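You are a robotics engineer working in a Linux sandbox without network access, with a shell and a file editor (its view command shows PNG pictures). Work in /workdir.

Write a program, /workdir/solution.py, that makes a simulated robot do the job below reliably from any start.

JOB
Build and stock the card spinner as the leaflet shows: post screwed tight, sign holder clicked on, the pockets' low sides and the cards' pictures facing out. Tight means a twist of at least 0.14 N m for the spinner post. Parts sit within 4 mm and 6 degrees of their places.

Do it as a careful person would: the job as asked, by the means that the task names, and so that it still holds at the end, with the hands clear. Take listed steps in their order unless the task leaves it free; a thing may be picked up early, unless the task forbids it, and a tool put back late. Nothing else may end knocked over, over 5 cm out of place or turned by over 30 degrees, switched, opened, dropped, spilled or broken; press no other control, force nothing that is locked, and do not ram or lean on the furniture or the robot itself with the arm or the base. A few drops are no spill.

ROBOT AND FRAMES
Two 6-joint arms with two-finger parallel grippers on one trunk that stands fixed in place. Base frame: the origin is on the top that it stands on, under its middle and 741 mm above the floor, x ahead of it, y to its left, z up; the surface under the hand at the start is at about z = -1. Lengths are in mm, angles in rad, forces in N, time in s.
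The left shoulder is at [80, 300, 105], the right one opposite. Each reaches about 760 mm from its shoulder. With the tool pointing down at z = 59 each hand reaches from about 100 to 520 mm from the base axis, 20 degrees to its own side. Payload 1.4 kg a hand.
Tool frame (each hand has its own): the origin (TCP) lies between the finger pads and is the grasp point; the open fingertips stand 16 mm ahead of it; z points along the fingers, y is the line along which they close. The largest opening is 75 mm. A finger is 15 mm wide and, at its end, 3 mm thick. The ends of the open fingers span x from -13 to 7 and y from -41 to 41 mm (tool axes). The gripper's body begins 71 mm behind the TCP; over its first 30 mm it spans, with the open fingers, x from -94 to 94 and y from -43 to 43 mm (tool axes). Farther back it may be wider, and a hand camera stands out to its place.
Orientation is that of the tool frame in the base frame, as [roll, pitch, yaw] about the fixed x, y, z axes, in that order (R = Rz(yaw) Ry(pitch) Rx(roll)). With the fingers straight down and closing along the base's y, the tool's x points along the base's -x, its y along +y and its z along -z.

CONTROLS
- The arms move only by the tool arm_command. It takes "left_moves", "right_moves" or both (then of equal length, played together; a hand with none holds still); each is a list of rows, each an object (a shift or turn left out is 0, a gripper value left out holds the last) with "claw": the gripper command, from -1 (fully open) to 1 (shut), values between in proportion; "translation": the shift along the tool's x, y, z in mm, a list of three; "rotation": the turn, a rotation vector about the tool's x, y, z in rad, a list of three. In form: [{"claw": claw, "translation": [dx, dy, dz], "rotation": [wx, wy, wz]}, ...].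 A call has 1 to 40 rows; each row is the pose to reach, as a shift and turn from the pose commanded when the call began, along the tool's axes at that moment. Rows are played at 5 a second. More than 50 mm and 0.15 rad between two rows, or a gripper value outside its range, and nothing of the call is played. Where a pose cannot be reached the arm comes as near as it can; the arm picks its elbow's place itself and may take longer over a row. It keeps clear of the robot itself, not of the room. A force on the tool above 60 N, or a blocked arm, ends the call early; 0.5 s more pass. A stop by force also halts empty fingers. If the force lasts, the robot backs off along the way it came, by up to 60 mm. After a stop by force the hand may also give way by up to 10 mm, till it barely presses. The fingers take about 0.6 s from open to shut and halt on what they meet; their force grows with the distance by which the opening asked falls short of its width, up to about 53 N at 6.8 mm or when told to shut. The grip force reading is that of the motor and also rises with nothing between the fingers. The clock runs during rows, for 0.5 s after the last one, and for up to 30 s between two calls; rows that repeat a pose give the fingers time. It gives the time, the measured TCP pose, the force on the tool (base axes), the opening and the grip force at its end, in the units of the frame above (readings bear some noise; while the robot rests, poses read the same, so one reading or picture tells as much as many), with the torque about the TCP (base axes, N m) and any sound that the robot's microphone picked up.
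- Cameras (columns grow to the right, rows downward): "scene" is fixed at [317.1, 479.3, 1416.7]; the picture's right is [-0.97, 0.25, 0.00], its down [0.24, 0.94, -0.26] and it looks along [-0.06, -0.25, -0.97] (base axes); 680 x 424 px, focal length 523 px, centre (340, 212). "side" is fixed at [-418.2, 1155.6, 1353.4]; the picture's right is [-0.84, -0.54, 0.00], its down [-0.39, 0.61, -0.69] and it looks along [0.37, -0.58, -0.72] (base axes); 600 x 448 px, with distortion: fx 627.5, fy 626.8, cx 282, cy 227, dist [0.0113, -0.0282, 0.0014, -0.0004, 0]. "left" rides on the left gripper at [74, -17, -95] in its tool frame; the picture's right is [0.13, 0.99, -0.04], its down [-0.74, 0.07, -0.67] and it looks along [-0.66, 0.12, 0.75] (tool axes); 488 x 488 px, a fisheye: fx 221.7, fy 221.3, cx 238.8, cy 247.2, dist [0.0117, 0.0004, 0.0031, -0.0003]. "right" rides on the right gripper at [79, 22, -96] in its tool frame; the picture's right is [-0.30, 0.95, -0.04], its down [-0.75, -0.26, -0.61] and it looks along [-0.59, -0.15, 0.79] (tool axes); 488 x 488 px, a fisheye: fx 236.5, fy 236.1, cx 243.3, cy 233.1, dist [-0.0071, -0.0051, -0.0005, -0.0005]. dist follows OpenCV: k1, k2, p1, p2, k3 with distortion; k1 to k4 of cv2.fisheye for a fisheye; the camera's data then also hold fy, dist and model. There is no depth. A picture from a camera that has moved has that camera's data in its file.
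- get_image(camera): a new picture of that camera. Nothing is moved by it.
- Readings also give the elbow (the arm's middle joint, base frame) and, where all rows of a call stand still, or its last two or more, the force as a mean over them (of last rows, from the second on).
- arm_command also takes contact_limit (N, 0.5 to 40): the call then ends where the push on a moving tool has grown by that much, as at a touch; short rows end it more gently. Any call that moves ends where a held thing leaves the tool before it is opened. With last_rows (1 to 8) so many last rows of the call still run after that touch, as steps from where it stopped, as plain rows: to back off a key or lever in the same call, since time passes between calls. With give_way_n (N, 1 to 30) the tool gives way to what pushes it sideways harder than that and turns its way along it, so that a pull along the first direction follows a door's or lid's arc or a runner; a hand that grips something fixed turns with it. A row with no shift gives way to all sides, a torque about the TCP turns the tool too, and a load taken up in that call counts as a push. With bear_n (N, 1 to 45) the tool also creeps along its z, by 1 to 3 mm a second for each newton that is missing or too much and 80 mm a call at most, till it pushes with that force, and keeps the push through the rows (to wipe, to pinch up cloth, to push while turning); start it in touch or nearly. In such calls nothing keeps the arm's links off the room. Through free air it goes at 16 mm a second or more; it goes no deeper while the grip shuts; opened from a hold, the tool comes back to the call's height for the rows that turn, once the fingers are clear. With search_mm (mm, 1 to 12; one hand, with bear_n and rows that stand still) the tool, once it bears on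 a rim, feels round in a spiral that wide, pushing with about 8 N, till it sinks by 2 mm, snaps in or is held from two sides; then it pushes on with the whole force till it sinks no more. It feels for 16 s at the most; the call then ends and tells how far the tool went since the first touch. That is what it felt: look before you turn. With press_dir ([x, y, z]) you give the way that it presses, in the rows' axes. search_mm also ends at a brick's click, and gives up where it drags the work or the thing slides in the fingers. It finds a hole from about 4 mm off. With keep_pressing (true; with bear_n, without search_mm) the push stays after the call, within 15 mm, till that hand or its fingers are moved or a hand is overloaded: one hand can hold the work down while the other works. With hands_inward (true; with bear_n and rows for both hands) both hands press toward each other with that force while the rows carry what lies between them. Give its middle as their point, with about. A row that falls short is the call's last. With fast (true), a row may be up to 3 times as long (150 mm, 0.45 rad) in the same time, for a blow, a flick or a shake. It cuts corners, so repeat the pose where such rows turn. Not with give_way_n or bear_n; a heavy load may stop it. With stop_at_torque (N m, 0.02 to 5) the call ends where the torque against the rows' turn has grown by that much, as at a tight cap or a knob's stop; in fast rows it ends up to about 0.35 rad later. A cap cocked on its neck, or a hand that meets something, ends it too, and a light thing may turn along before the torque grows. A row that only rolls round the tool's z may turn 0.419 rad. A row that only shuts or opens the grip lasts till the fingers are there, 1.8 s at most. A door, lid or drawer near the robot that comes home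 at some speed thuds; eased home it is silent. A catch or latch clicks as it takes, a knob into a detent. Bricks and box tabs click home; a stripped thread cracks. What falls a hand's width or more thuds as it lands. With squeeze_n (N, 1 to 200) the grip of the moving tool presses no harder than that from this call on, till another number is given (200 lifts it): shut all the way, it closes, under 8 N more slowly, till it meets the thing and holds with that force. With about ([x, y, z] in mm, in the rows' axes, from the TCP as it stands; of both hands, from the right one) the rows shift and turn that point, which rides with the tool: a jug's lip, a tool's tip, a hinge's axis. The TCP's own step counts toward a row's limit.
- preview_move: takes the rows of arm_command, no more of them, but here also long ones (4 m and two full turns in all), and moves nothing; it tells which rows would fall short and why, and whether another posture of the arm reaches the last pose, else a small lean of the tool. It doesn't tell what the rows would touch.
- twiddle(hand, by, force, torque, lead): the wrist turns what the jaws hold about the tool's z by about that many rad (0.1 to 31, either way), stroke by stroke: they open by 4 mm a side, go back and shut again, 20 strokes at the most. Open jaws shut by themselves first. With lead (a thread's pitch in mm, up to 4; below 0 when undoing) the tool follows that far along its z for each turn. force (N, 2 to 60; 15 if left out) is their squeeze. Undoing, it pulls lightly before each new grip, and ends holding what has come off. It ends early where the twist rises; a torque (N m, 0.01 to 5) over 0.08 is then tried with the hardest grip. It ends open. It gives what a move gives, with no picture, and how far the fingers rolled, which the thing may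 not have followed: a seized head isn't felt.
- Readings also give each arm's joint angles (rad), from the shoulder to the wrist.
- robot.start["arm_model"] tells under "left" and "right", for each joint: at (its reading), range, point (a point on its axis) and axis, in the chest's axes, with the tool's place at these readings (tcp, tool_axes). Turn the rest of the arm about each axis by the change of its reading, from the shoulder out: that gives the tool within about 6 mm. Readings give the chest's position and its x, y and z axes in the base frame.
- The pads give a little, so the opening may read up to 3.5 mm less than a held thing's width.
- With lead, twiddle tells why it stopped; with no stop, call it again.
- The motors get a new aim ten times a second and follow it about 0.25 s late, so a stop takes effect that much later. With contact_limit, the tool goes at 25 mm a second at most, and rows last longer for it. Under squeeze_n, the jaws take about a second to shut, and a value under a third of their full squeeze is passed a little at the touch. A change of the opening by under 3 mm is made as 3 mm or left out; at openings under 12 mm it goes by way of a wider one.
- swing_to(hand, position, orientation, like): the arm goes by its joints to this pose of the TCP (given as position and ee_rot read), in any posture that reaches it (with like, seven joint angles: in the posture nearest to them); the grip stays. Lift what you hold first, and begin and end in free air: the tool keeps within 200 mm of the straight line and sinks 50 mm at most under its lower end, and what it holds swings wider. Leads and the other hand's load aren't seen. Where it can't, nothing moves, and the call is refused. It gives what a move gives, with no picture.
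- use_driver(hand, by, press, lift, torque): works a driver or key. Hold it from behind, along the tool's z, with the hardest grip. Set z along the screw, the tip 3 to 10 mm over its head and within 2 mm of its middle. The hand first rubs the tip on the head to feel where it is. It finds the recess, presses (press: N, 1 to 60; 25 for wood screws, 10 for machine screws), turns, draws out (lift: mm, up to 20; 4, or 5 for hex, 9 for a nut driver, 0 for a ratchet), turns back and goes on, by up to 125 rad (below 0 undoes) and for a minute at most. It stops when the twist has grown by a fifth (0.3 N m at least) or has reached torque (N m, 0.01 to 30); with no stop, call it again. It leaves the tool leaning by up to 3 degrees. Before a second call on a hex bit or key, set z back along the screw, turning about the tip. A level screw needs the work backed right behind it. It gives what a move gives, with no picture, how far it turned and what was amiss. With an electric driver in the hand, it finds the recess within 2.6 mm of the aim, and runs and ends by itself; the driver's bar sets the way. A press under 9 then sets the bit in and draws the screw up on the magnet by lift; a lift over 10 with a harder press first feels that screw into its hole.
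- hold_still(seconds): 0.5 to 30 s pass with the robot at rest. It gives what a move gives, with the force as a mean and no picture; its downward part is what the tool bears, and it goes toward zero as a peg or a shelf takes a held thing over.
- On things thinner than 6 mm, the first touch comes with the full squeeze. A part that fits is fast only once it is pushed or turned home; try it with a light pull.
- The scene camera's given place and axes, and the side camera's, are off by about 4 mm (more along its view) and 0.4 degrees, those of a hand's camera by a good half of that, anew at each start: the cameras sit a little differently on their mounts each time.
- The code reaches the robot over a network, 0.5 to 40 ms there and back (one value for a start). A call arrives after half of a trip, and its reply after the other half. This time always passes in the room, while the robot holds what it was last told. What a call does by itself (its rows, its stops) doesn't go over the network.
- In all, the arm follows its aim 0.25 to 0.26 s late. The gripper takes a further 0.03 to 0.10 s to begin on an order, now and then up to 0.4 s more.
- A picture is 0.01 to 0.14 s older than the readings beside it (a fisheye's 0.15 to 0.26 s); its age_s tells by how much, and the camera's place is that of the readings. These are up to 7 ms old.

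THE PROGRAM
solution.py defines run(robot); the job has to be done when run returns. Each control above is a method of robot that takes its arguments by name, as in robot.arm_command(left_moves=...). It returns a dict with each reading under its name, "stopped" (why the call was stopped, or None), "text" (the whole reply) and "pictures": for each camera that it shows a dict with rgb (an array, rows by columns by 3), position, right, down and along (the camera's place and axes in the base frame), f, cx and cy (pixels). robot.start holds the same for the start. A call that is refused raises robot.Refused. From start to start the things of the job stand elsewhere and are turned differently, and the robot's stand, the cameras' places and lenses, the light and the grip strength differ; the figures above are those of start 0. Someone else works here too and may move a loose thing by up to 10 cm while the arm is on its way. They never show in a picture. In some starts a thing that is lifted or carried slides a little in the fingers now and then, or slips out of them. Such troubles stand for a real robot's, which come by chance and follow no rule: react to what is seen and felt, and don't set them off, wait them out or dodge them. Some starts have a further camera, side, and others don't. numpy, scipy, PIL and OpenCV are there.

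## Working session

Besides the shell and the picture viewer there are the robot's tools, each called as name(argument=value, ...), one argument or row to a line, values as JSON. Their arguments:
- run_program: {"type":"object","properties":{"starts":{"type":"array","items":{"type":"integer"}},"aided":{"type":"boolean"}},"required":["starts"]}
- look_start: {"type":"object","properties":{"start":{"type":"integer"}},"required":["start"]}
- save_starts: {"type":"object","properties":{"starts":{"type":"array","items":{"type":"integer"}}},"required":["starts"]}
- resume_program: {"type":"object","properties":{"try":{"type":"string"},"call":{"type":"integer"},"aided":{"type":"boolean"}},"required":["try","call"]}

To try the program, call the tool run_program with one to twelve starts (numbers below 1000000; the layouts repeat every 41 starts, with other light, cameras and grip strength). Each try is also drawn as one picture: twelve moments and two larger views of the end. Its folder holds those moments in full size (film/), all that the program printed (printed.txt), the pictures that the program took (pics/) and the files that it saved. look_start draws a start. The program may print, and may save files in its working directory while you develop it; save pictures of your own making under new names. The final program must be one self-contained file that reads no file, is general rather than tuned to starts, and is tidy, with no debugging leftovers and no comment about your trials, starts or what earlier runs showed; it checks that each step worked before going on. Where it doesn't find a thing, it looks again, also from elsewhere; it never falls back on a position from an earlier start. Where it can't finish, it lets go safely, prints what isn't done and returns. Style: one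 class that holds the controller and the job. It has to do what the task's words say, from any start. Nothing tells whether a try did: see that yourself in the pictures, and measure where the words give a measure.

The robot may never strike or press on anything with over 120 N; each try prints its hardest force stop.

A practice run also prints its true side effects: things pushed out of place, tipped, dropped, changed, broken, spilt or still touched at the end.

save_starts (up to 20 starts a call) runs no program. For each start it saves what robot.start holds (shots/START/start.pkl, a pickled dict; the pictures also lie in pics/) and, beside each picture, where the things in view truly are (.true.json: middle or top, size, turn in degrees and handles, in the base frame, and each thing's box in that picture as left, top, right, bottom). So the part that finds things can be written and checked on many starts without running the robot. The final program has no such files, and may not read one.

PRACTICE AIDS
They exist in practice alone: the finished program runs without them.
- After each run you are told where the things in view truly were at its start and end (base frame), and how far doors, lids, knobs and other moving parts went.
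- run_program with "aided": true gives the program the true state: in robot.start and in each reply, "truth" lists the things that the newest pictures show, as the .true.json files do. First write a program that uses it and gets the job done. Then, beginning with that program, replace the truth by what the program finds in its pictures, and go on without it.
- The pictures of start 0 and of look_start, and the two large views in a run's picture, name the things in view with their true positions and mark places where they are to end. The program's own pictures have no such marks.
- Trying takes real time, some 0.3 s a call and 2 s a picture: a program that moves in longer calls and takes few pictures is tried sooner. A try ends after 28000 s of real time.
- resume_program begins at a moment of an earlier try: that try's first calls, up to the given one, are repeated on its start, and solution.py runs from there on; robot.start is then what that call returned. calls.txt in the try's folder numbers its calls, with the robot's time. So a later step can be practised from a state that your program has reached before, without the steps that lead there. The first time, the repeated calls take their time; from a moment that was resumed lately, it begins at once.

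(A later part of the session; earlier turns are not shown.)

```bash
cd /workdir && ls && cat build.sh && cat exp/e13.py exp/e10.py && wc -l src/*.py && tail -20 solution.py
```

```text
__pycache__
build.sh
dev
exp
pics
runs
shots
solution.py
src
start0
#!/bin/bash
# build.sh experiment.py [run state] -> dev build ; build.sh -> final build
cd /workdir
if [ -n "$2" ]; then python3 dev/embed.py $2 $3; else echo > exp/blob.py; fi
if [ -n "$1" ]; then cat src/[a-w]_*.py src/y_dev.py exp/blob.py "$1" > solution.py; else cat src/[a-x]_*.py | grep -v '#D$' > solution.py; fi
python3 -m py_compile solution.py
def experiment(job):
    restore(job); job.build()
def experiment(job):
    job.survey(); dev_world(job); dev_state(job, 'survey'); job.build()
   291 src/a_geom.py
   194 src/b_shape.py
   205 src/c_fit.py
   108 src/d_parts.py
   206 src/n_ctrl.py
   343 src/o_plan.py
   194 src/p_hand.py
   226 src/q_job.py
   204 src/r_steps.py
    10 src/x_run.py
    63 src/y_dev.py
  2044 total
            r = getattr(self.r, name)(**k); DEV.calls += 1
            if name == 'get_image': DEV.truth = r.get('truth')
            return r
        return f
def dev_save(job):
    keep = ('hand', 'lens', 'mount', 'joints', 'stance', 'pose', 'call', 'truth')
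    pickle.dump(dict(log=DEV.log, extra=DEV.extra, views=[{k: getattr(v, k) for k in keep} for v in DEV.views], err={h: a.error for h, a in job.arms.items()}), open('log.pkl', 'wb'))
def run(robot):
    job = SpinnerJob(Spy(robot))
    try: experiment(job)
    except Exception: plog(traceback.format_exc()); print(traceback.format_exc().splitlines()[-1]); dev_state(job, 'fail'); dev_save(job); [job.look(h) for h in HANDS]
    dev_save(job)
def tr(name):
    return [(t['centre'], t['yaw'], t['tilt']) for t in DEV.truth or [] if t['name'] == TRUE_NAMES[name]]
def peek(job, *names):
    job.robot.get_image(camera='side' if 'side' in job.robot.start.get('pictures', {}) else 'scene')
    plog('TRUE', *[(n, tr(n)) for n in names])
def restore(job): dev_load(job, b'/Td6WFoAAATm1rRGAgAhARYAAAB0L+Wj4RlTOcVdAEABDnV6u/h+ywI7gVxyruIxKa7gaQI/kbRj6RUEa7ta1JZLoUmRPvrdPFOv6qyTw9c9mAhQseGX1aGAFTwpP5dRQj+JuMFvSHXzIHShK4gRF6Yz8n4Yp5waUbvoije4fKY4p1gRF5dvD9DwLkqVxFnKSCCqEFPDXgQd/eioyqZURsIhcxyCXL7KHgREbIRJPuDar9ckbORKTcU/CDnIFMIIodiI9x/T8iuU0hFFZlsztuaT+fEXaQ9Q+Tr8r0Y3oki6uqmafDVAVCR/1iey/KBUHND8r03ECzCaUXl8pY8l5uhXexKEGj/8cbqIew0wCiDNOoLr3JfJb3TJi6r1fOLFvBH22NV0cZfFqNxDX2o8Ycb7fGk7i+SYTsJ+8jNjul9MQ27iMC6f+AFAjDGi7LnaD2CjItjDPWWudJ0/smawWv4Tezh6M4BwzJ0zyWUokPJ7OiRjmhLYpcRuPQPjgAGuRP8s0Y87NMQxG0oRz7EJTLM1G8kFr2RAkGipCM5Op/wxUeuRSniDEmu6DIRx7GSfINws0azB8Pa1ydMYLS7yHpVtjML2GSVDcErprjbw9xWiK2Um23g85hs5EEbUSNlApyCFHJsZekL+7TFUanKedzMcWGs5J3Kh8Wy7CZhXPs1KcJAbV5Hw018oq+kVLPHDP7gg5u73DGCYdLyRkla03HzlzaZco4py0Bz209dlIlsEySNrggaw7EFRuP8FP+sFOkNQb+NqLyhbxw6qBvam+kmWa4WlFAxTe4rFwT7uECUSQ6ju00+ETa5GtjthYWxMqsV9BLD1dsbrxR3rZ9HGP3bWShp3/WEZWFeUVF3b8dXzOV6HQnGEzmUhoE9tZ6KD54WAHV8NaS5Cci39VOXKD30j8+XUb9A8zdMB2HAw1qYSyixCwpfYhI7YdDU3qKJEWEE6Cz1XvupjxmOOlLnSvM90GdXy6bPjAnHlzgl6ffCuMHWGxN75jCuGbEJv9pO87yP4rBww7GZ4Pw346TOj/CbdJoD2iVzNXCjzL9A+QdRcBsrHjPH6Gg7XT/yoS3sVIwWdy/WvBzyV1wZ8XZGaspvvNEA6YRiT77YVzruSMLSSpb7Q0XBd+LZmzNWTzx7EqcWuoto6wIrgfUMIVOn+rNEhlK9butKuswjgSFqFsOLaVgKLnfx8XKvmELkPZxXXyHEvddwhY0Ja/6x483svzD5rqqmc5ogWo/LHuw5f4qta9+fculB1gSo8gKWkg1Sk79EYpycJg0p2FRJ+74ZapSxtwagyARwkBzH8yRvGN69AXLyWANbnUsXCJ2cv9+P8kIBOh2/eWY91VCBT69jfeP07U3NcVvcdRmf5ri0RcUQYQmRQ7qNBe6bwav6HlXu8hdHaPyRIZMe1U7Lym+Te2u02xFag00oaP//W3T1HtJ6sDmUiRR0NQtyzvwegfG6AhnV9DLhP73CHxXPl4xg738uQFDjxETqfUCE8IHIiEwO618t7/i6Zgn+Ubu4eGtxAecgfr4oz93O69/WGuS10cshbpDeYB3IlrLmNGTcLFedMikVKU37G011Lxo3Ky1b6a1nDFxuPdKhcXDrYJLgkOQuQ1su83tTn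OgkQl9vUj1bf6mRw3Q6OqcILbalLiPaLG1E6/56MukXnhRNcscNCquPPKU4ZC03MZ0RTThZRpV2aaNAHrCk/RGnt/pYPYxQFRHBv/B3wRxCX7f9mSWgC7RfUIdccXSx44Ac/iB+53YKCHrpBGOM/VLWEHw8YOSX5GjXYMc+e70Xbyvoodn9OCNkOSfEvj1GNT8QNidt/RXbFDny/iHfHIQCEsBjmsPRY6jDW0x89T2zaFuRoevNAa8EEMHNkhaRZj2BVG+P39IkyLZcJgB4W7IDaqOAYKRbBRZOJWJe4K6sNl6HYDUlEpwY1cUrNWSaY4EFcdPNB1p8aP+O4YIWkxewYKAET6SxUbBc7BYKckJIORoP3taKrBfFAnqxclLUN97lMWP+7JCco836ZudVMw3qTCDZvt2XbH9l6NveYL56jb/QxxZv1WGNZnVCJbJYnf4sziRT4BnHNDB1Q7mvxa8FNrUiPbTj8GRXfiitvVbr2N21et6xUvMLn63nYsipUz6KRnzFOeeI7AcNSRTp9E0zY6Q2wA/+PmI7wcwC78JNFEL2YNS03oy4uhRDa9h1q1vPlQ6sgvRZJh6G9Z/4DR+6/0ssD0Vn6BA/g5Cde6DGupME7kWrymv2fJXEpi9sMpHXUA+1c46m/W3l24K51xzRCj1LrPevuSKzIUIM0WrB/6q85YNfjt9gX5IukasN3dVi4i2QJaBGUC9aM1mIycclWrrn6pjW2Ufdw0jn/HBscObjrPi6QZEA5/VIWcE4V/SuL5ULjyqzgyViWeKwg+cjV9l4RS+jrYQtgTuDmvEDRoNwKxJrAOp5CVnP5X6fdQV6v/3dCWOEgmIu2qloL5RTHaW2JfKaqJfr9Gdk0yu3jd6nmCX0FhWaI2YtBhBfbBiGewWpz7aV3Vph9uyN8eRn+kMj/cOR9Fmm7j+a8wd9VU6/ZStk/J4mRVeSI8hspzIC+ZEU812ZjUejIDAQarRtQt5FwYzx0AhCzX7aJnvQvuBmtPXpZuoU8J2zzGRFlPnEqB/944xZFRIYAdCwv1ZJJ7khrH/Tsgwod40MTV4tEpfIi7y+bT43q8wu/7xfEajns3p/ec6I8cNyhwh8gUll5swmYkahoiMKC/E+oj7DE3kGDjftMh3+xZ8IieJl5+Et/e9WxYnJI3jRILp+6Q0rFksq/kOLByWtrYBLrwIbCbh6zo4g6P/pD6BKYN+TCMytm2lQ+uKcOxDjzfSPVe5RRHFe8VVj0qTwHOC4Uq9sGKGaNjV/S1XEFHEaaVrdvTPmt7n0amUDR+BoTV11m7BQzt9mhwV54el/GNh+qkOk59KSdgyla2gGSjS3rtSFMq04rNFP4twHhuA+Tn2Cub+KNWcbs3E/21SxSfaNTtSMt4jK7n6ibo8k3RnQyBniGoM5zv5wKQZq3t5oX9HBTkVyOsJnfzlFXVsuhT6o8i9sdc44oDjp6MEbeX7FveizTKGa18OFYygPOmar0Jo87DfnZp15kxEww/R3GqQTiUVB/7upZNMaTLCu8FG8RX5SDknE7j3hs3PevWGOmuhbCen+HvZNHRhTffA4AouI29BBVVygXVVg4Qo7U6soT2cjaiL73vDUNVoG7VfOeqjbtUyaSdI1b4NBstt4dr4u1vb9dmp7JagcTjRxN2TrK+4yahEVaf6D7AsNPJipZwul8/lL/eGUspx4W8tEvxWn0iuhLDjk2EYsEoVrVXiaPcNywiXtibmBrU+fTX5XEC+dTO3/EHVfVyX+CbjyJ37KcNEwNA9VSk5JUWzYo/X202eHLGoMcCDGjtzEUqnVz/8BPAyfIfi6osKAj9VN/3FzDTwc7GIwtd5HMgJssA6+NPs8s64s9mBbM2j35K8OyHVqkyQx1slAXB8Cfjm+1MxTON0jYskBqz8ILPjsukBphgIXwxTJ17ymAaipHLhRG0XzdpnCQKJksCQ06Y3lW67vwiXBjptkHeAY1nnFp6xB/MzCoK5Sna0mA/1Ih+haxjdIYPPndSlKzTA3sH8zTiHLpJNoSxnXVRMdWVmvFS6FtIpIfrgd++MrNcobq0qJpgKjaQE0s5dxt27ccg+asyPCEOcoB+kqTrh4dcNspe4uBK/QrHPr7tN8rVLYykCdG2yHnXlmNBtXqsXEIOHJ9n96fVKMZOVKuXtHkTVzlv/9Q4fYXkPKKXCJCGkEro74+Mf1qrPD+33RyfMUNd6mC+MJ5EReuZbaKUMNzf4bpQikD79oznELeLzb6197lbNB1CoDggyyjvcsHfhRQJShwWb9hoY3/hwQijG1DiSbdSESOyU9WqNE8A/hFhSpjs3sVwerOB4fbCq36TDj2qECQwygu3jAL0o900XZzO8tOwmDsCyQmoJGoc/nO1GZbCFvxof/JvV1arasXPWx8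V64lua2RBtB6WjbUnOxr6RPBgXV5LHqIbQoYCPGyGnjq1qyrqTCUY4l+nvy3kkO3zXwyNuXUC9qVDyJ7S/fhZamSLtka1AJWWvTVpErbSlC+x5851w4Mh7m+EbKTCuMdmVDixDUPrgShmrMWl16asE97eHAnW+j/yHKyuUkyaqGjbKxfnPKAgsJ0KEebSNrbUOIH45VM/DMFzFK60nVCrXU/f7SrORA/Bi/PsVhMatEHejnsKdMgMBh2sSKDNxt1sclnEe4qvyBi1Guz+tubs8I2yhaIJjVIDAL5OJhDu/iRDS1CKScJO+uY89jKzgYBofAxLAlQnp/miRuCXZvNAZoAHhpI6vXGV12odnhiHJ9GDT3nx7ihVdDKmo+rxm2FVPfpO4s/g7CISFl5H5yK2Cfz6w4Eqoa7zFcVHh2bvl/r7h/Vdw5U8dOE+sBpoW7Qx9W6xHx307DKzm4cgtT5OUTs+W+Uemmty70HZ9mltduf2u45GSRWIt2PWVlwA6QaACUeYRanqrVnrf5ervNUOrTL4smSD8reDBi2/KQE8ggKc7VBz5vaACcIIDXs47Q+w4r5t9XB7V3OwQ3hsgNNUhCEBRZShrih9dGCyul2WRUytq+HYhI2e7kMZLyPfdm/AQo/OLAxbVBVrTXwBIJIttUSwEJwIklLu486AUA8FgxyaIOth+5dzbEw1mcVhScPtwc4+aiPlytfF7sfRarY+wJx8T0Sr2ohtCuE/rQO0prIYXKV5X+Xv4CZ/0qaLzkmjlS8z+ijuZV3zsx4HVkMFHT9BWBlh+EPJTpebCToZeuQNHlEkLRHl6+iYvDnz04cBqjI3IqIep1WU2vcl6hEQe5E55wTbM3KZZ2HfG0p/3ZCSSn6jZijLBufwSjoBjWCLF7VC6e2IXq+O0DgwuTIjjRLnYfB0Dkb3JpVYeBvTLGqL1gRSWosFaovn2+84WMkn6m/tZ4dZifvXB6uLU+qI1jSpoGu2b6owLF+5nUu9UUkCzsoouLuzZTvO88egnVJPYb9pbZtrs8hy+QCv0cyfooHoHXsGIjm3haiQrwB+6YQizlBcS1prkc2H4qr8mmtLaFb7f7OrGT9JgzliBVqWMcyY8jNojur7tx7wVUa+8k1b04Ah7mIeO9p69/EFIsMO6O4PoebunpNpKkdmPQA2dgKA2o8jXx242+7FKBH+gkFKx9p1z2mRXUrA8iagMC7IOJOrV413Xn+xQ1FEgGgG2OsRozs4eN8xo6e42Ta1ATmCeLj1yjlE4YwFxFQB3YJsuYQD077oG7/pmMg4ZCx2DqYNl0i7xiQ59vf2llmaTy43np+lK+xTcZqhEvzu8AKpHwHV72tx+vgzDMWtOfU+7theRj8haZy4p+x4aY3werV2KSkRWVr7FR2mEu7Zbi+hVXEM5eXdTj/5/Q8PKfm1V8nVzuj0OhueRDLL6AfQxCh2jcTZQ0tznsh68Aq9RY6JQAmJhYUPgB/0ukYB1lr6ppBsomD5yJtm3A5ilcLF1g2Ea+ZOexeLUrZls3cHlIoRv7rsIrukfEyEikiCPpsLh53TtY5BYCKhglCZT+QYnsw4GiYh7BQbrTZJmG08xjUzr8Z/fRrq7uiTJwPWGJycLjUi564NEtbohS+71qbq5BLQnatpDBcToqVBdedeet5q004ihWAwAeJnC9b+mEdqoc8WN2wo4GRergfgDO2B+A0y9p4FH5L4XIk8NS8sYlThhP7LJUTRV3v+U+qA7ywbC2dXyMUfGdrDAF3Ju+pbpC71dkAlo9kMts93DZL46+a2XFWJFCCFflN9BxE0R3xlUsjRoqihABebHpzRJQvWhydozZPYfS3XNW30YjO6cFCAPmSvT2WvgHeVmIrz+jIz0HnltnvjtuwC75KM7MVVaVpI2/b+G95d5J6OaerHbh86hDytrk5NeAcN6vqRpJkD8em/M7IYX6nOGbyTctvR+Hlg6lntcamh1V9XxALP8iEwZK2u03nHEmcRdxoPesYvxgsofRtO8P2b4Wl07K8M4ab9vgWrTQVDbspHUmkkUosnPa/JkMS30uCpPbcS+QEWYe4ys+wcnXKEWIlIjbP/FguhpFOAjCJO5a0SStmUjt6ausrlCNkXLT+MgPvZon/xL6NT2ky2S9+pvjIhPoFrCSInCjcxk5lfqbafVElM4na4upD65wqvrELW4c0JfcBcz01FW8sl60gc1QaKi1pZEF63DiP2Cp7CPo2VmR8ml7DFps7RHgh7ZItMh0SMDUSb9LutRdV61jPQNwqwhPxHacbToupl9nRjE/bZcK/VYHUgAoMAoRfQiFCAGhJ0XNCHNgjDBBADvz1TO04tuhCvUPfa7N+0TWsLqaQGySI//l6iY6ZYDPnBGJ+Lr178fKXd1RJLf883YuN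+eP2HzqEM2lMX/oUI0DOegWCgRgGELlRCEDRzdrepcw1Q+Z+obBYG6zkcyiPwX2tqWTS3NWRa6/cZLgci46+sEOHU84TFnPLr778InRwcB8gTa6mVtruQrco/dRsi8yATDZ/YU2HhPKRPi57C7biDTBA3wchDVn9kb+f0lF2Mt6QkGbmpwO+ZEmtIz/krsw2RGBYSBcqxeN4ntMUYx8dTD/JJr9YaQpT77/ovK+H3fVHxh+HecT1j600DxrG+LOy+wd4p9DJQCEsMsHR3vLt45SGhTgTeHHucLSiZcUJ8sbQ+tL9sPaWzoERupxyN1sHo9sCX96/vr6GBUsPy0qSkaICvr6OD3ToeSCi6NGPTTQwQ6rFF/2YmYtbQmADfXGHFjU1mVfIMmVzieAAjZSATJBxnvhhscN5mHPMLnz2zPm9cKqd0bNRXpyWrlwbhZimjlMumk6zH+l7/RMUV5bEYWS9tdg2eFCuFC3PP36PT7xqRee2LzSO0oHAU9KbL1a5vq4JhxRmFbgc69eL7Q+PLdw/WB4MNJiye0nX+Sgqyg/NCq1Rsz/qDunjSXvWEQKTiNbyWhN5E97qkZIomqtjZFxh4TOz7AyF5B3fZI02epAoEYmH5DHZ0WS5yhT98UpCdfEdh+nQ+FZOs7KJ1Wi3XO1oZ3Tn8WyeOgOlQpYuHNdTPeKv9KA/AC925vPo3umFIjPJ/1adE26TdX13W9NlET/7hq2DbaOxgr0YKdwFU8geXXsl8pAik7wN8azREQ3VsK7wEzEjfxZfMLrZRIfNWMe0slk3V28txWfuxLFhk6yjN4YIMs/GSk9pb8B0u6yn8Tty5LrA8HL5xtA98x+OOsmQzdR5qrE2mJOrlxjuj/l/s30Z3BMsakct+1sUjybCMjznVkRbhXU7RuYX/IuzTHPAcmAv/KGq5IJkqiPOMvt+bDFZnlEgo6dvFu5lphx20vTbystwRigbebhkk3CXHuL2aePs9c83oamJq15lTseqrTIHfPLRmTCITxmHMnBb1TkxUuRMRsJP/CmW2aUM7vM6BYfMfqUOahXFsdxnib0KxW+W1D3HoGv11qnsG43WtKWYpZ7pi7HyHp98gRCe5x3huAwuTs5Jz4uyGjJjaW8+Nn8y+DTMvKv4EHy4v/rtD3tFDL4nodRrpkHwBUwZ3QF6oVHIwNnipTl77BWLsnjkEHVkUUSmhid1452Fvi33NLF3UL9VqBGZof5o+UAdpG+N6RoJsv6l1ypSI2HLGef7RCTKvwFthTvl5PYFXyAIJ34iV/jl2DswcOFObpmhifqeYVVlvl53wn5ScCDzbgflrL9N94qXu7dc9LaKw6Hc9bwlFlXabh8+64klhD4WsSNG2JS5qIkIlGyliYuCnH9Wm0mMD4IaxmWcUE5Ms1It/rPSNirn9K/x1L3J1gqBe1rv7PEsugjr4L68p/3x9E8LDnOyvWpvbw0FUH93tvtSEdsdyZ6Gr0I/REDv/8kGepL+k3n02ClBlXOm2cogrKNVy4JUPFZUW/kyOKR89oUMi615Pt7vm7kt2spE8SNtu1xaDAl/5BFO/PJAE4Jk+K5peshaX8to58roITMB9AGyBgXY/EKJMrEgPASqlJnuyGPPfg16nrCC/LFavl4u/aRKATHbYaCp3WqQyMzLkky3wNcJejtjQOgMd17/Xwr+OfWaPN8H5IWX1wEgSYMmPrpGBZrt56WuMeX1ECwCgCn8T47HTf+FoDMnZb9AWzML91Sf9719yIFx1swSs6/CVVsrKACpXa1ic/ZyeZRBh7IKM0SDPSsQQ8LlVJz1zS9a3tB6zJBrDu89Ye2dQfwP0HdsGkvsgn/EB7yv/RjYEX1p18hU7haQI/GU82z6MdfzWYy9M1hxlDp0ae6srnRis0/D7KzaLt/z/e9TIUKfbB45bUNeIjxjC9rpTEZqMM3UPtRxdOzwBZKMvc340DgWrxSmtel+/LZM1GWgBdxHzNj3g3avF9zINnUlGyPKxis44v6cUJQj/P04xdR2PYj7LcTYwxCJtqL7w7Ij166PgoiZEzem30zMfX8k47DZiV0sdJcY08TW6oEqpwabiVfPSZ0fAReQ//gzdmKzTOx8NNMUjM6X4mwLgV2g1NPXQuiIE6sdmcLIlTMDrrMYmTdvBLIS+6BDAD5BoSw86wARkPeppi5EYwIgjJI+qjhez/hCcewgKgDCh0z3Fv9cAWvweFV7u4hfItwI22Elx/wFejqtULtKddGT2PCvAeX+CYPnO8gYt/RYJ/R/ZKVfZXKBu5E5GGyiXkJGtZig/BNSgXOKutOhQOClJAP+JVLQsxxsDDztetD8TJIAc53D2ZEINEQpOqZos8wSSGhr74RKMPwDeQXJ90kUNC8L+JyOF5+ELN4qNDTtuo1J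i4bipXBZOmUYW56qOjfKokJ91ULbqmoH6wEvxlHR7QzbK1b7x9/bQfpCpDwAQ/y2zCvrTTtXj02q7wMQpt4RSi1J90DDWh1dUZWVJSSijT9tppdYBJA4bA4wS5uuNrhCfD6ohWsd2NQhrnYZHoOwj3HzRVQs2UIwayVgHsQWbyvd9rsR/SEi015u8HGxy7Rms2L/aPG+fDAKBeH7po9Q6lUoSLYlMffoVxDbsWOzoFfSCLXt+K/GB0NvC14D/ogL3FF+I3Oi9wi7ifFeXBrhRVYXUIwcUOI+Uql9kjOsh5ZxMlSrLd+Zz1Q8RHGO93oEKZhSfFwPbRAeziD0E6byPf4HoYy1QyEejadN2w/oyScKng4WmpTDITM/TucOEifVhDAp47ItnG9rhoPENcIV23Uo2Kjei8KULFzJmEl6/Cr8LG4RqFeshIOwH8sewJrhmZyhB1MV7jVIeiJkPOHsyoZmd8kIAflT7L+dczFevbbh9GWV4vBT32KvT8sdw/r7zRAF8T8lsdFk256QB2RpDBxgEdjzfo2ezdB3WO/CD7m8dteT601ecA1aQ+qoul123hCzIF56MdgwYCV+UZSBCwF0FiALXdKgy5mfjDYn+C1wH6QcqXQLdEbo7NGq0xb/H43emMrbBMaQv4KU7anJB4A1V7cPDlRjBoRJhb/XaTZlticxV5hdi2mba+GRbGqEkSZCIpw+DNLA6urZiyEYcJEbrVNXvLLHzCB3k/FXBPKji5u4KAX+rVERbbGR+uicNXkK0HonWk3Y6cMpsIi/Z3ymqKTsHfNFCRlNCjOqpZuvsbnSl4A+zPmiAnTAph0ouZiwGVaM/nx/qOYdiLs8FZcQKtgN1bGTOezXAbyddVUJpUfBQy997g55e4fdYw3iOHi4jHEM7BSoz+qF37zj4sLJsdUllFXdI30mOZTfg2dh21mxJjczNZ6R/pz+16xWyUkFBOu01i/Lewy77fCa2dv2dLvAWetQnl0J/+Xl5Ww9hnEpTZNsiyjd7eD+bMt058dzNZRbdH0FqzkbF+COHm17ibgI7tArL5zkM37QyGo0MFZvCmVAB7zXnmhaU1DaZ/MeabazYBE8QcaXRTdENxkRJMZsRu8SkRw9PUFXsfGv2QxWg7vXDdt0tGGfXWdaYWqtIv2YVy3VvjBMkunloZDGD/+GGRBr2hGvYD0pMRVsqYNbsosCe4f3ZPeGIBfpBUTYepE7CMjVZFBdLTMXaeHrT7LlEHRaSu1f8PMEXXmPLqlfQq9Rg7lId5QVtjdNS2QXrZfjsuAgqfKJfIh4oYGKLc/t4Kck7E6bzqLYDRQjE6Hh4IbykZlFMLXh4vudbL17s+G3qYa9lC+ASY2K0wC/1OUqXEeTQrLDEweW1XjXQbLSWOkQYLAnAeGv1ul6QH/w3bJsGIs8I+1qk1+v2cLpB/yGbDL1xMuqR9TDwY48lgA2LMDwUX9+bAbs5fJwlpoVGUaZlii33/KtjUKvmeW0i7iK4f2deL+rKMRBWfET6PRsM5T0P+zk79bG5ixoU3+Wt9Oor+wAFDFUlmKykU0X9BlQKxEbEeiEjcmgja5jO0YyMt8H7coHpZin2Y6YJ6MiRKKdVAbAIoB/1i/7kJT6RRheW11sdE+HI6D8+lGYsBNgoqDqlUx7Tbk0abO1yUrpaCUnF5Zus+NbiklnS8U775cplbY0vhHPT2QQsC68Hd9HQFc47S2rXLuFmVd0ETgez5L8x2JD/45wpNzpQnmpBoNyZ9iLjH5GmjgyMGoR7y3izs4ZKwAS13KdbDLhD5bhJyPfbvS7+Eh/Qup+CCGFm4asQlpnzUAmXG4Y0jEHjQJmLdZslh8JQi76CexenjsPndwBqwGgwraFwr03WPfYfT86A0pjShMdcNxUqEuKbGW5loEvGEM+l9ELlkl2/lXAXJrEzsRBtL1QAQukxK86PivT3+EfATSkZqQdkJ4hWhNUUAsyBt/r4iL20d38o2G1hZu+Jt/JNy8xBWfBXysT4UM5xV6wiMV8jFu/yGWTg4KnJGN+kNHmmh2UtPD8jZ8jey9poUA5d33qy7QWorhinMd3PCEJWHMezjLY9HiVhY5q+m4BmtB1Y09Bm7NNAYNE5iBiJ/a5gpx0PwZ0TzJPpfW+PkMrqNtkbK8BkjpcNLenQxSW2+itTSw21acRYyulKOSbIRC6rxF7MqVlvCZ7sUTW5tWien+4IGqTo9K0nfC4I6khjL+YWiJzfi4pDaneDLX3EtO5wTAywm2IpyCjwasCQHX5WLmoTNx5iUy6+yOWi4xNfsGfX86PNw9w5W58EogoEeVi/EKBWX+g0HD6ftyeRhFFjg+ITNCSxVFFTsChQ2Uf4QCkUSkD/NajAkkhDixqNMaOkbFQnVTr6W+TnoU3P+z1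1t4bXGDQp49lLq/gh9wSBpZQFLZjPVWzqd49BElS2wQdyJlhDrMX6mkXjuamsuly+TUEzRnF1v0xJhLZy3r3ciKZT/kkPeCvcmy7w9FKQpSNUI4O2nfyw9Dko+mYeEVigU1ynIkMkqPgv445WflY1SC8DDzFbfAArmwt8sOtzZx6wcVBDKkEXTuZUyzJDQpFqvGCG/L2TZAqbH9Zsmkwe/5W/1JSsDnOUIuoIRxY5IhH6ZhXWSYOFiFOoCWuFcv2SNXDWko1pgG397TBN9ohiolPP18oUWKCBWMk2hC2LDSWiy11Ju5rvYOvLd4AzWdJVsXW9Ue2wXMCDLIQhBRZVFrhPO44DS+Q+VqeWWUHwJtbOmInFnlArTBrZlMqy1/kgHQwUR6lftdLqjvR3iGIv4sqAOb8BiwnYj4i5wa5hgqSscGGJwbG1hWQ3DnCGLBLdgrKIycHzKOcsIJyscAc9DdIjE4T9uuXZWe5MkEukSAKWwLw/HmeK/QA3ft+FTzZyCM5it7fSbyzRfk1ATsFzFYH5jbq7kQ9CnKGnWUgcKDFpviS6aa4rWbU7F/R49dIfqb/2Hf0E6RviP4jeNzaqIemmAf37ZVdkMdzvLniiN+PybwOuTgkL0pgt1UlyqX7cA+Q9nQ1mroejaNo9rUGmTpt6kErl7Kk0H7xzZ05RFzxMXTcTs8cqRv2Zbh4mnBhPm/RoBkGJZBLqSPm25IwPzZ5wBibgzTgvkcHnz8VzbGwTfUlW60z0hNH4sOGsQGeVTUtS9oUukSbztppsA8V6k1/ZMBjEpjvxbWjpMDW5UYZP5V73fl4wCh7ohKBRJQDYOmAB4lXYD7XlpuxKw9SphrBYF29LFBSO3Oh6eyirYKy9ZH4ht83mRQKlHyLwaiMNKBfUYHWhNqIbJGosAuz8fLuLj21C99YanWEa8iUAXPO2UAF1XRMH+keHGj7mMnPv5UIa8KWs/64xkwFl6I9JvpxjbKhPAIbXbhBJsTrAUzyzEQ1wQv7Zv8/lKYnYPn0miMRkuiSHetg/CNtX4Hox7lmfZcLzYCmsXaL9HMXpjwJZKqALgS2Yk0pEB9N+lGIbeekIIApwFvVro5+/q4t5+o3MIVx9ycDuU32ehT4JyszsJnasZPCJfTJY2sLOLHEC7zZeSkrUEblhJBUBLgnybED8leoSO3iYhYPYw8RUtkcAA6P0N6vj1+GY6yuwTWEAZT3lgXwVvJ6GXEqugaAoJxdI1fud4xQy3/umb6oL2ylchrrll4E0t1nTvIkg6BL2n2BFUstLnFTSBOtBrALHKUafdl6qZuzkQI6neMmNLw+CqB/orc3g7y0sQHd80VWf6s5USn9z/61+xIz6DKCp7zMI0VWXRPqkHAl5x1vXxUAi9q1z9BHXYtwZq3F70HdVDULqkLDIVx3oF3s/Z7t/1o2A9DJJQ9yskGne1FJw4+5RgmgzVZtnlcX0vlpIOAK55MEE03ENgsmQ3R9g6NBOdrEQ1D8WhvdrC7K3TpxKI0i8USgCc/ThvxteB3rKxCrLFRBezz41MT7mUW3aCz151T2bgtjclcxxgnuIonnqLLMMmlbPj8i88NnayuTqGZRqPJjLCjkNuCmxNY03w2Y0OlrXNNKxc22IaOUEsVq1CHOhKWQbH7UMHqjpFut8CSn4nhedxXuIMGzs8x2hMwzhqRqqqXYWaGYuMEIjkiXacLqEMqYGGOXhquGYGScGvjEWXBG1oU7TZETQPrvyE/X3CxOKp9TpedAqMZl8d8MEdM8d+nkyepEhnXfxumYgL4vpge3SZ6vzVi0nX13lc2k4W4zMos0Xz5o36WHzxS9slSJ+E4T/YCIHVoY/bk7Or4H6gr2jtZFTjKfnVWtLp+jOyZMJxLhtjp3MYS2eJ22p1Ey39t7YSqcb8B7IO3gv8zePrAM6aMyoUjl3SnZ20V+zRsFxi+3LwP5z55775EPl2aGYYn6io48EK9rrHIWEiR7mnTKl2lynH7VAkTKUJzIwSfo0eXNzxNoVuMD7f4C0M2Vet1SCJTmEN49uw+DT4RUG50a1ohegWNJ/Ra7IsAXvpnff2/LVwV1hmkTHI/aMPnT/s+ogjUZO6o4hluJSvmzZcS80BoFM7yR+neQdR0acc9pbrD5neY2lez1tphNBNamOnqCyT/b8EqolAuRC5/uSrzPegH0UXMisVvPmNBTrCj/nxINn5sW7dKrIFf3dGsxfC294hiYUZ+J+mlFnwn6skQchSwk3SpjoLkBssv7CxffROe9AUABUmaEZfgA6ehVgvVz8Hs2vx2Q42sNE8MAs6C3SKG/XnLkmGnibkKk+xJeuQfxZ8m+nUYQegNRMMsYhmOg8HIrfZT+mhYfngXZQhdmGsWQdpRMw5GIHkXBg7tFJYIh2Cod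OhrcltdKGVefFm7C9s3oaUIesjc+ZviYF4my5n8dun1WcvaxzUnXTQM6xQKjG3hYVfYuBuozvJfkwGI0T/ZsH5oNQdshSYD3sRro7x0+j+x/tiOkjXjOjLskW8ICmuiU12xb32M7fC788gd9tphcCoC0+gWzaY3EfAnSRLH3+7xskCl39CkKHnhr92CsvFwlnY/X8JYEr8D59hfoKyzhF37rED/0LetjjUocYnwOylIKwtWXRjqBfNSQRXoa6VJEfsbq8mEXG3nbwzOagGzHf+io35NVA/fqn9ELRlfxR+YdgGjuYD4qS1T63jG+J/WFxXK6udezmpQuGGXssd8hRp3eq/5Xz/HdTVlBrw4pPM/nB2g4vx0NlfoOfqs/j2KS4xrxLknStwqh8mACgAD0FfLU6WIbe0NwJ6yJgCQcmKujjlCsO5vgidfi5/ous7MrSDIM4Zke0yg4mOWi6bQ9s2FwQ0MV3FSvmExSPwjK/HG19P7XSUknTHjv+N2pHsHSrgNwBJCSE3oAXKm0kD2tmyECmFydDmiBkmCzx0MgwtXcYKgGzglU7EnotU+N3x8iiJGgOkuiMdH1JKnMs3JQO1cRYskedD+lD0D1YU61C2yOEuA2HuQEZJVdJYYRNTJFX2lPOQxvaontrBjdmthArDh8uf08EMnvKQRQI9BefwmxJvFakdXXzdBqYVRqC82qDlWGGAFyTjaCm6OnWLXBPzYm337koJR5g/6ztJsSmGwvVwUB7Ma+vwqoqPBFwOCGPcCn9Vn9Febgvx0up4/qHdD3DrOqB2seDgtLeXCb/86k072npFfb6beKYCNMYCZHhsdpb34VdIBw7w3R0bJj1qWftQeeOkXvDFYHQ0sybEqkWR9a5Taw6RzQBfLLRh7/fQkHhETq6HomUkBdz6BfEBiOz/18qMu3ikG29mdsz9SUXG5LUPZzLR5wKISorm0cwrK1Wn5Tn658qjF8pDzWuW0Zk/t15SFkO6xlsMiy71c1NHGKvGxvsevW7yuFJrwrFezCPr/F+hFxJ2rWJs/8lQK9HPT1wnMjcA9ua9IoBIDszclyb8UaiPn8HRUxOjcEq/BOSN9/lOsKq58EoL1ee6F9hqjz9g1RRrx0yzy8BqUT3A+cVqUTDJA6g8qjwEStvfO31iIv+vHBfFGztiY+u8UqN+R3v9AYLBegeERiQUWbPgnGBnNLx0kE+ktbEapIPXBrYeVVVQjeRRh9I0W31D1iNlE7ovup22UwaFuEvh7Xpq/QQxDSIH6TMngfZsAWmYchR756asuLi8dSNKVQNhBcQlv5ASXWuvAZLStbZq6WFE67wy95UVEXtYzN8Le/KrKtXjEhmFKPTZk3e3i0hM4nqufcnRsmHCMqNYBpLDMECTLq6cc9VYyRmbHGWYvqfmvqrAS6eTlSxRvnKn02kQVNl6rZjAwnKhXPf3txOPfxQhK7iskkkKWiVBvfKRvxFUy9XrSkm+jRi5zD43pTpB3OZ9iq1qLg0OBqgtNDAVUTlyDOaOL676gTsfQV8Om99hTC5hU9UGj29Pzeo9DOHCApj10ng7CurXgFwZ7ZYaK01vvKueaWi9hsAwR5v+SpKvYNLBMWXKhHI+rsCC+9ySDR5X57L0DxKBgX9m/v6MX1qsV6LFlB7YvHEhFXJPuEksYuZSMAHxVvg6yxug3DBJvJ/vqv2+swBfRS1mAZwggKeyaC12yeVra/ASLXNx4yrR2clXSxlyacxd/y8wrdYch8ROLyjdJac0bIKZ/P7+pJda3dIn1jkDulQ6JChLjAmwLkAyS4IlH5pI8X2n8UYlO1g5W+zaV8X8b4HZaBFy6wvSi1bCvPINZytENdA8Ydv8AQLST9qmAobQQYH63aMn5PSeFn9borJOL4JoCWjnwENi3AsZQlrCQhpMN4u4wc5AP3IuIVqkC4pRhbjnTIrhrHrWcGbLUiM7BlMeRotIzHmeWO8qcW9rDw8YLvfdDodm5m7t7Nlnat0XSP+qMJPLp2ufq4USYFXkOHKr00W8vH0POeG3Q7VEawrtbgBRn8bZR9foot7FLMfQ6pwT1ae3cgrq/C2V/n2iJ1nVCVxyT4DB1h4k+kbxdvHHUAFn3VYdpdXTUKvfE1U9+OSQ1EWiwLXdGz8/qKCi21dJprUa0SgKZnAhTujkt4NYRDHYoMTZ2P7Y3YZCgeEXq3uphcgXKi/MXVMUgIxO67Aht2Tvk13FQChzV1KqzHJ4oAZ4CfSGDGHYftYIFF9Iwwf14uILiiSY7KPGA1nGqFmM11fKsw5OFZN9PxfcpAlnVLODOXZiH6ViS7vdDAHzSk5dm+ILvtYfB9QIHfwLaC4U4aXeVJU7U7KpFwrYmvfgnVqSn65shLDFSVI6LY3honZF6+cUYIH7gchTrc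T419qeG1MFIFk9cCSDDL10cPjWlSloulBi8URUy7QiLh5fBnQZ+0E+c6Mt0sRBOGzf43HtZrBhkexPBSGaUxs6n6WY1GQMz2tEiZvkSA+FU4DV/l4SLtUJ0a6fl+CjKjZcDCiEgdJGUgllFMWKtrr/QUDxvZw9jjVZzYqrfWwggTH0QYCzz/VouSXqH83H9bmJfZ0nK9b60CjHFa9vlS2gMrFHe3USjnN+gm8v0QgrDV+jcMOITnCZpfVGbiQZ9RKUuUSnzGenvz0fQdGFOlKjG44ZZT/CWukt74riWOI+T2DhePQSe8Mmut90s89ykmamcTBP2ncQvkqUQhzSkiyQInp/RIhGbbTke8mwB73eaGwMxPD3R7QNcXK+kPHh8CSSzPYtJI0MDEIfkEq2qYqO+mQSze5zOHbNlZczOc7lC4Lp+EJ+GjEf+tjVVMGBzvmyJD/OfkwcJY6+FO5VylpclnTjN3guyp+LiXXVdgPGc1Pc9wQXTO1H6AHfmx9TUo+JXN8lIPZIjrrZl9RpDbTrpS4JKZacSt5eyqrmXinBHDfajD1+n43wh5YOeMc1DF3CJ3z4bA9jM5sR17IDbAT1SFfRFZUdZuHIUb7Ffr9A6ftpmucD1AABtucniWPTOAJmAnbwlyHlpWw8IAc969n/ADItQYf6LIRp7LBk/WUK4eU2C+nlg2eY81sVt1PEel6mKgeM27f9Gc1MCJTvy4Y4vS7QvIIpBryiqjgoCkyh/al8OXWaQhmz9rip5W2/VokxoIoR4YCeiAU9sPF3RvkL9oiiQBerZyMaDId7as8JmYh4ShWkgehfLLSu83TQWnYAh3/mk48DIMtHbJPhtBnJouHmAtV/T9QO65yvMjZH4O8m/51B50b90fmayVUgXnVkINrtJlKKKbqyowgW6f8EPTy+CuWDPkbbf0VbgvLpjC9RyTji9VJKnuzyO6J0uKWbGptyKaiPrvpsb6xOB40Ad48SZyCKOa15/zMWpeSGYiQ7WR3Tj1h3adEcDRGGIQBVy0dz5rk6Cph2mYpJCGghqf0Q9hnHIaX+QzLhrTm9a7UlvKgrrrvphpf4vWqdQIWYbCZQy9MHwJPTF4vHkB6Bm/ny2qqMCV39rq2CRmIFU2z33P2Aw1ZiQStwCQDHaE3BG8pDpmwAQ9HgHsLyFunLcdOD3pPqOSvXLT0LrAaxJT7GSA0iQ33aHy6YYlmPq8s5Vu7W+SPwOFkWsa7MfJW+dLpxH2MXhYhKmfr283CZhRafSfx62nvr9EFfYwwxNUvmp5p1ipHAXaW7A+Ex1N6BGaavXA+rmnY6QIrf9CuJuWG0NA2kv81lNkiUYIqvscY2mK50O0KNjHnYIa2inJ/1uzi/bfd+pVUizGKEMI6bxmDufk2MZ9Eex27viFIrTfMCfMlWVLe2wJH5UXRfdYQoUSuPjBmZUv9bDkKmKattbBhUn53jDcqhvSAGGtQJOXBuwoWgLNBHWen09N+PqTHYJuh8v474zSoca0mySXH2Pv744+r5lo5apttbiDol1fW3iR7i+5gQWvD1DnsaM5ftP4bzlgeGzTkU67or9oENpvkNzbGkeLNzQoB2BjV8b4G/HzULcSU4Irp5OgcoxV5k5o5tFtZJu+cOAFqcry1b+tVkx0YQxV+/HtIC+o97i4a7ZzdWpWuUPTJzQf9sa7gQ0MjeS2qqUvPUOrPGsmLqQ54ALhUGXcVfxu3uzaVKqaKrMREFY6iw6NFlfbuqtIPx/2DstRSdR0khXubVjZK0u0+Ixv/TDsOQXfgKJLeUzqnfg7EIaXXnPWu7XNC77YWr55t3cSD5/CLYeY3cDYyBepHsle4vb7A9X3qnF1y5kafq0mKJKX8BsRUNcY6bKfs8hkcE7Vt7IgWDbEIuFyChC3FMENCIwowC+79+aMlkjhZxNBAQw5LBcPwmeYFqn1sMHqXqbOzKn2lr8e9qFNdFmUVTyLEgBX4+KeGDdEeLBxHiZSIftnEYL9/vrsocNm8bKT52SfMQB3IBk08GEupiSVuE30MzjUhZlsvwnYxNEy/0BxXP44WIBeW50OQQid/W1/WQHhGB5HrZm44MCtJxAjdPz2l7M0NctLyDIc1Pbtx2oQWYb2tSM7oIS22Zqsw4v2nutffm3B/5aP7YBxTP5o4RiqPj6kn2k2+5Q5hEYANYcHsY0GJqznNeEGuf9VSDwzxAbSgXtkETaEdUocntIo306uETZMmJ4zlwKKff94fVmnrABU1o69MVL1UxbjgyiQgspDtZZb+6pOgYl+o61f4oWNx4HG2M062++FYMbrx6qMUnFviDi6lNFfYHyAYJ0R1YQiN5eZ/eVzTKgoheTFzJpzuWo8MvIsWkrKEqtDLhSMNUUTQvPR0Sg5El2dGdNGh8iP0FUz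bsoATfJDiju5c95O5TzFCY8agW+a1KAQaufzJOtiteeK2SRhHj9UvIyHJdgQhH8HtosT4ddWRO8z9GWtqUA9w5qnnRLHqAa/8smmV6X7CkATWCO//R0dRHJqAF1s0oYy/bFjq5jYmfjorhFsb6ck7UOxMzWv8aD+Wv/8YacwYm18ahaP5PV+Hpj5u8QhH7WaF9Q73qbi0x3zMEb7KiaMPTKNCRpDm76k/5TohnlS6tp7KrxvqEoUyBQzQAlhxBGVeXtf4p1Zl7ae9WpR+5zb1Ewqo8yHddgzRlyaUUHeewRzCbj7TbtiBz5R/lfHNhB3VKRwUwgOOM1WlCU6MXT5+36dwSV3d1dTcIv1++mhTDGrFEQqvC40qWGfKRBHlNl0kbybqKJA9TbwmSPQvsjkx9lMkgnU1HS8MUMvrtnqDomhba2xWNWgJgOu2WPFxXNry8i3rlgy2tlsRPNhLn6drGwxd9z2M55uGLwXBJR2I3ItNyTlkcRlsQ057U+Hz8p1V4IZPNnzFnVBIl1rHdhOACuPiOQaYRlU7HVJMMkCMot7ajd1/Pqrk9nhSahDRLRlh6qiQFeRUGvTlRexqJ7t6QApXyZiH9thUnG4MWrtDXacRP2n8v8oONtHdlCVElC+a1Fva76VuVXV4egYjg3QuLF5eD/wVhmXQ+DOq35zsndALe//Dc/ekBc7Nb12dkRKzhR9wUJVq/gsza5345lMRfJkvBdIxpEP8cXEVccNB5RoQQorkARgg7H8Gug9g2CgmRFf05AVfWatU930Yei3tT5FEOXoFGpvMLs4fe45/Zct7+uo3LZ6ODRLKTHBKpXDCdcZxX4SUAVZMxEz9Y3odg1Jp4jtxFP9CXfOvxIemG8CS6PpfHuLBM8hJSUVdnh3AyNuFg/UN4rkAdOCnM1JdbIGlMBBYXsCRmoK8ricx33wVUqaRUrn5R0L8fsq+jIGZYjV6/gXW15zmLQjAldARCiNYaNrtiw9xBdXp2QtXSGywMvda/WO0BFOH0dWU48k/UvNBFNEKmJyQKz4mtX4jmfap7Q9+dAXG9rqxhdPIYndYWbe3VDFPF876Wx4tyIl8lfJBBXLo3OiKELshUWWzxvTSncq5rqO4kQpJg3WzujRAWJjdCqWcaVtEvNOwGtN0kgB4LBHgkwi8pveCdPlifWJQa8Bgng+TRYFgJkx3qRM19ss16lV4sOHw0ciYpeOpcGOFKEkmk16ZDDHbftGDW5SLXu5eDMXsdoGonHnOV9yM6q1nCgMw1x0ICI/+xOuitHZ4gn/+yNoppoIAJHAr8Bj4SvA9gdukcwbdQfHoCVGktoAAAAAAAVYBEYlbr0QAAHhc9SyBABRR7+rscRn+wIAAAAABFla', 1107)
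def experiment(job):
    restore(job); job.build()
```

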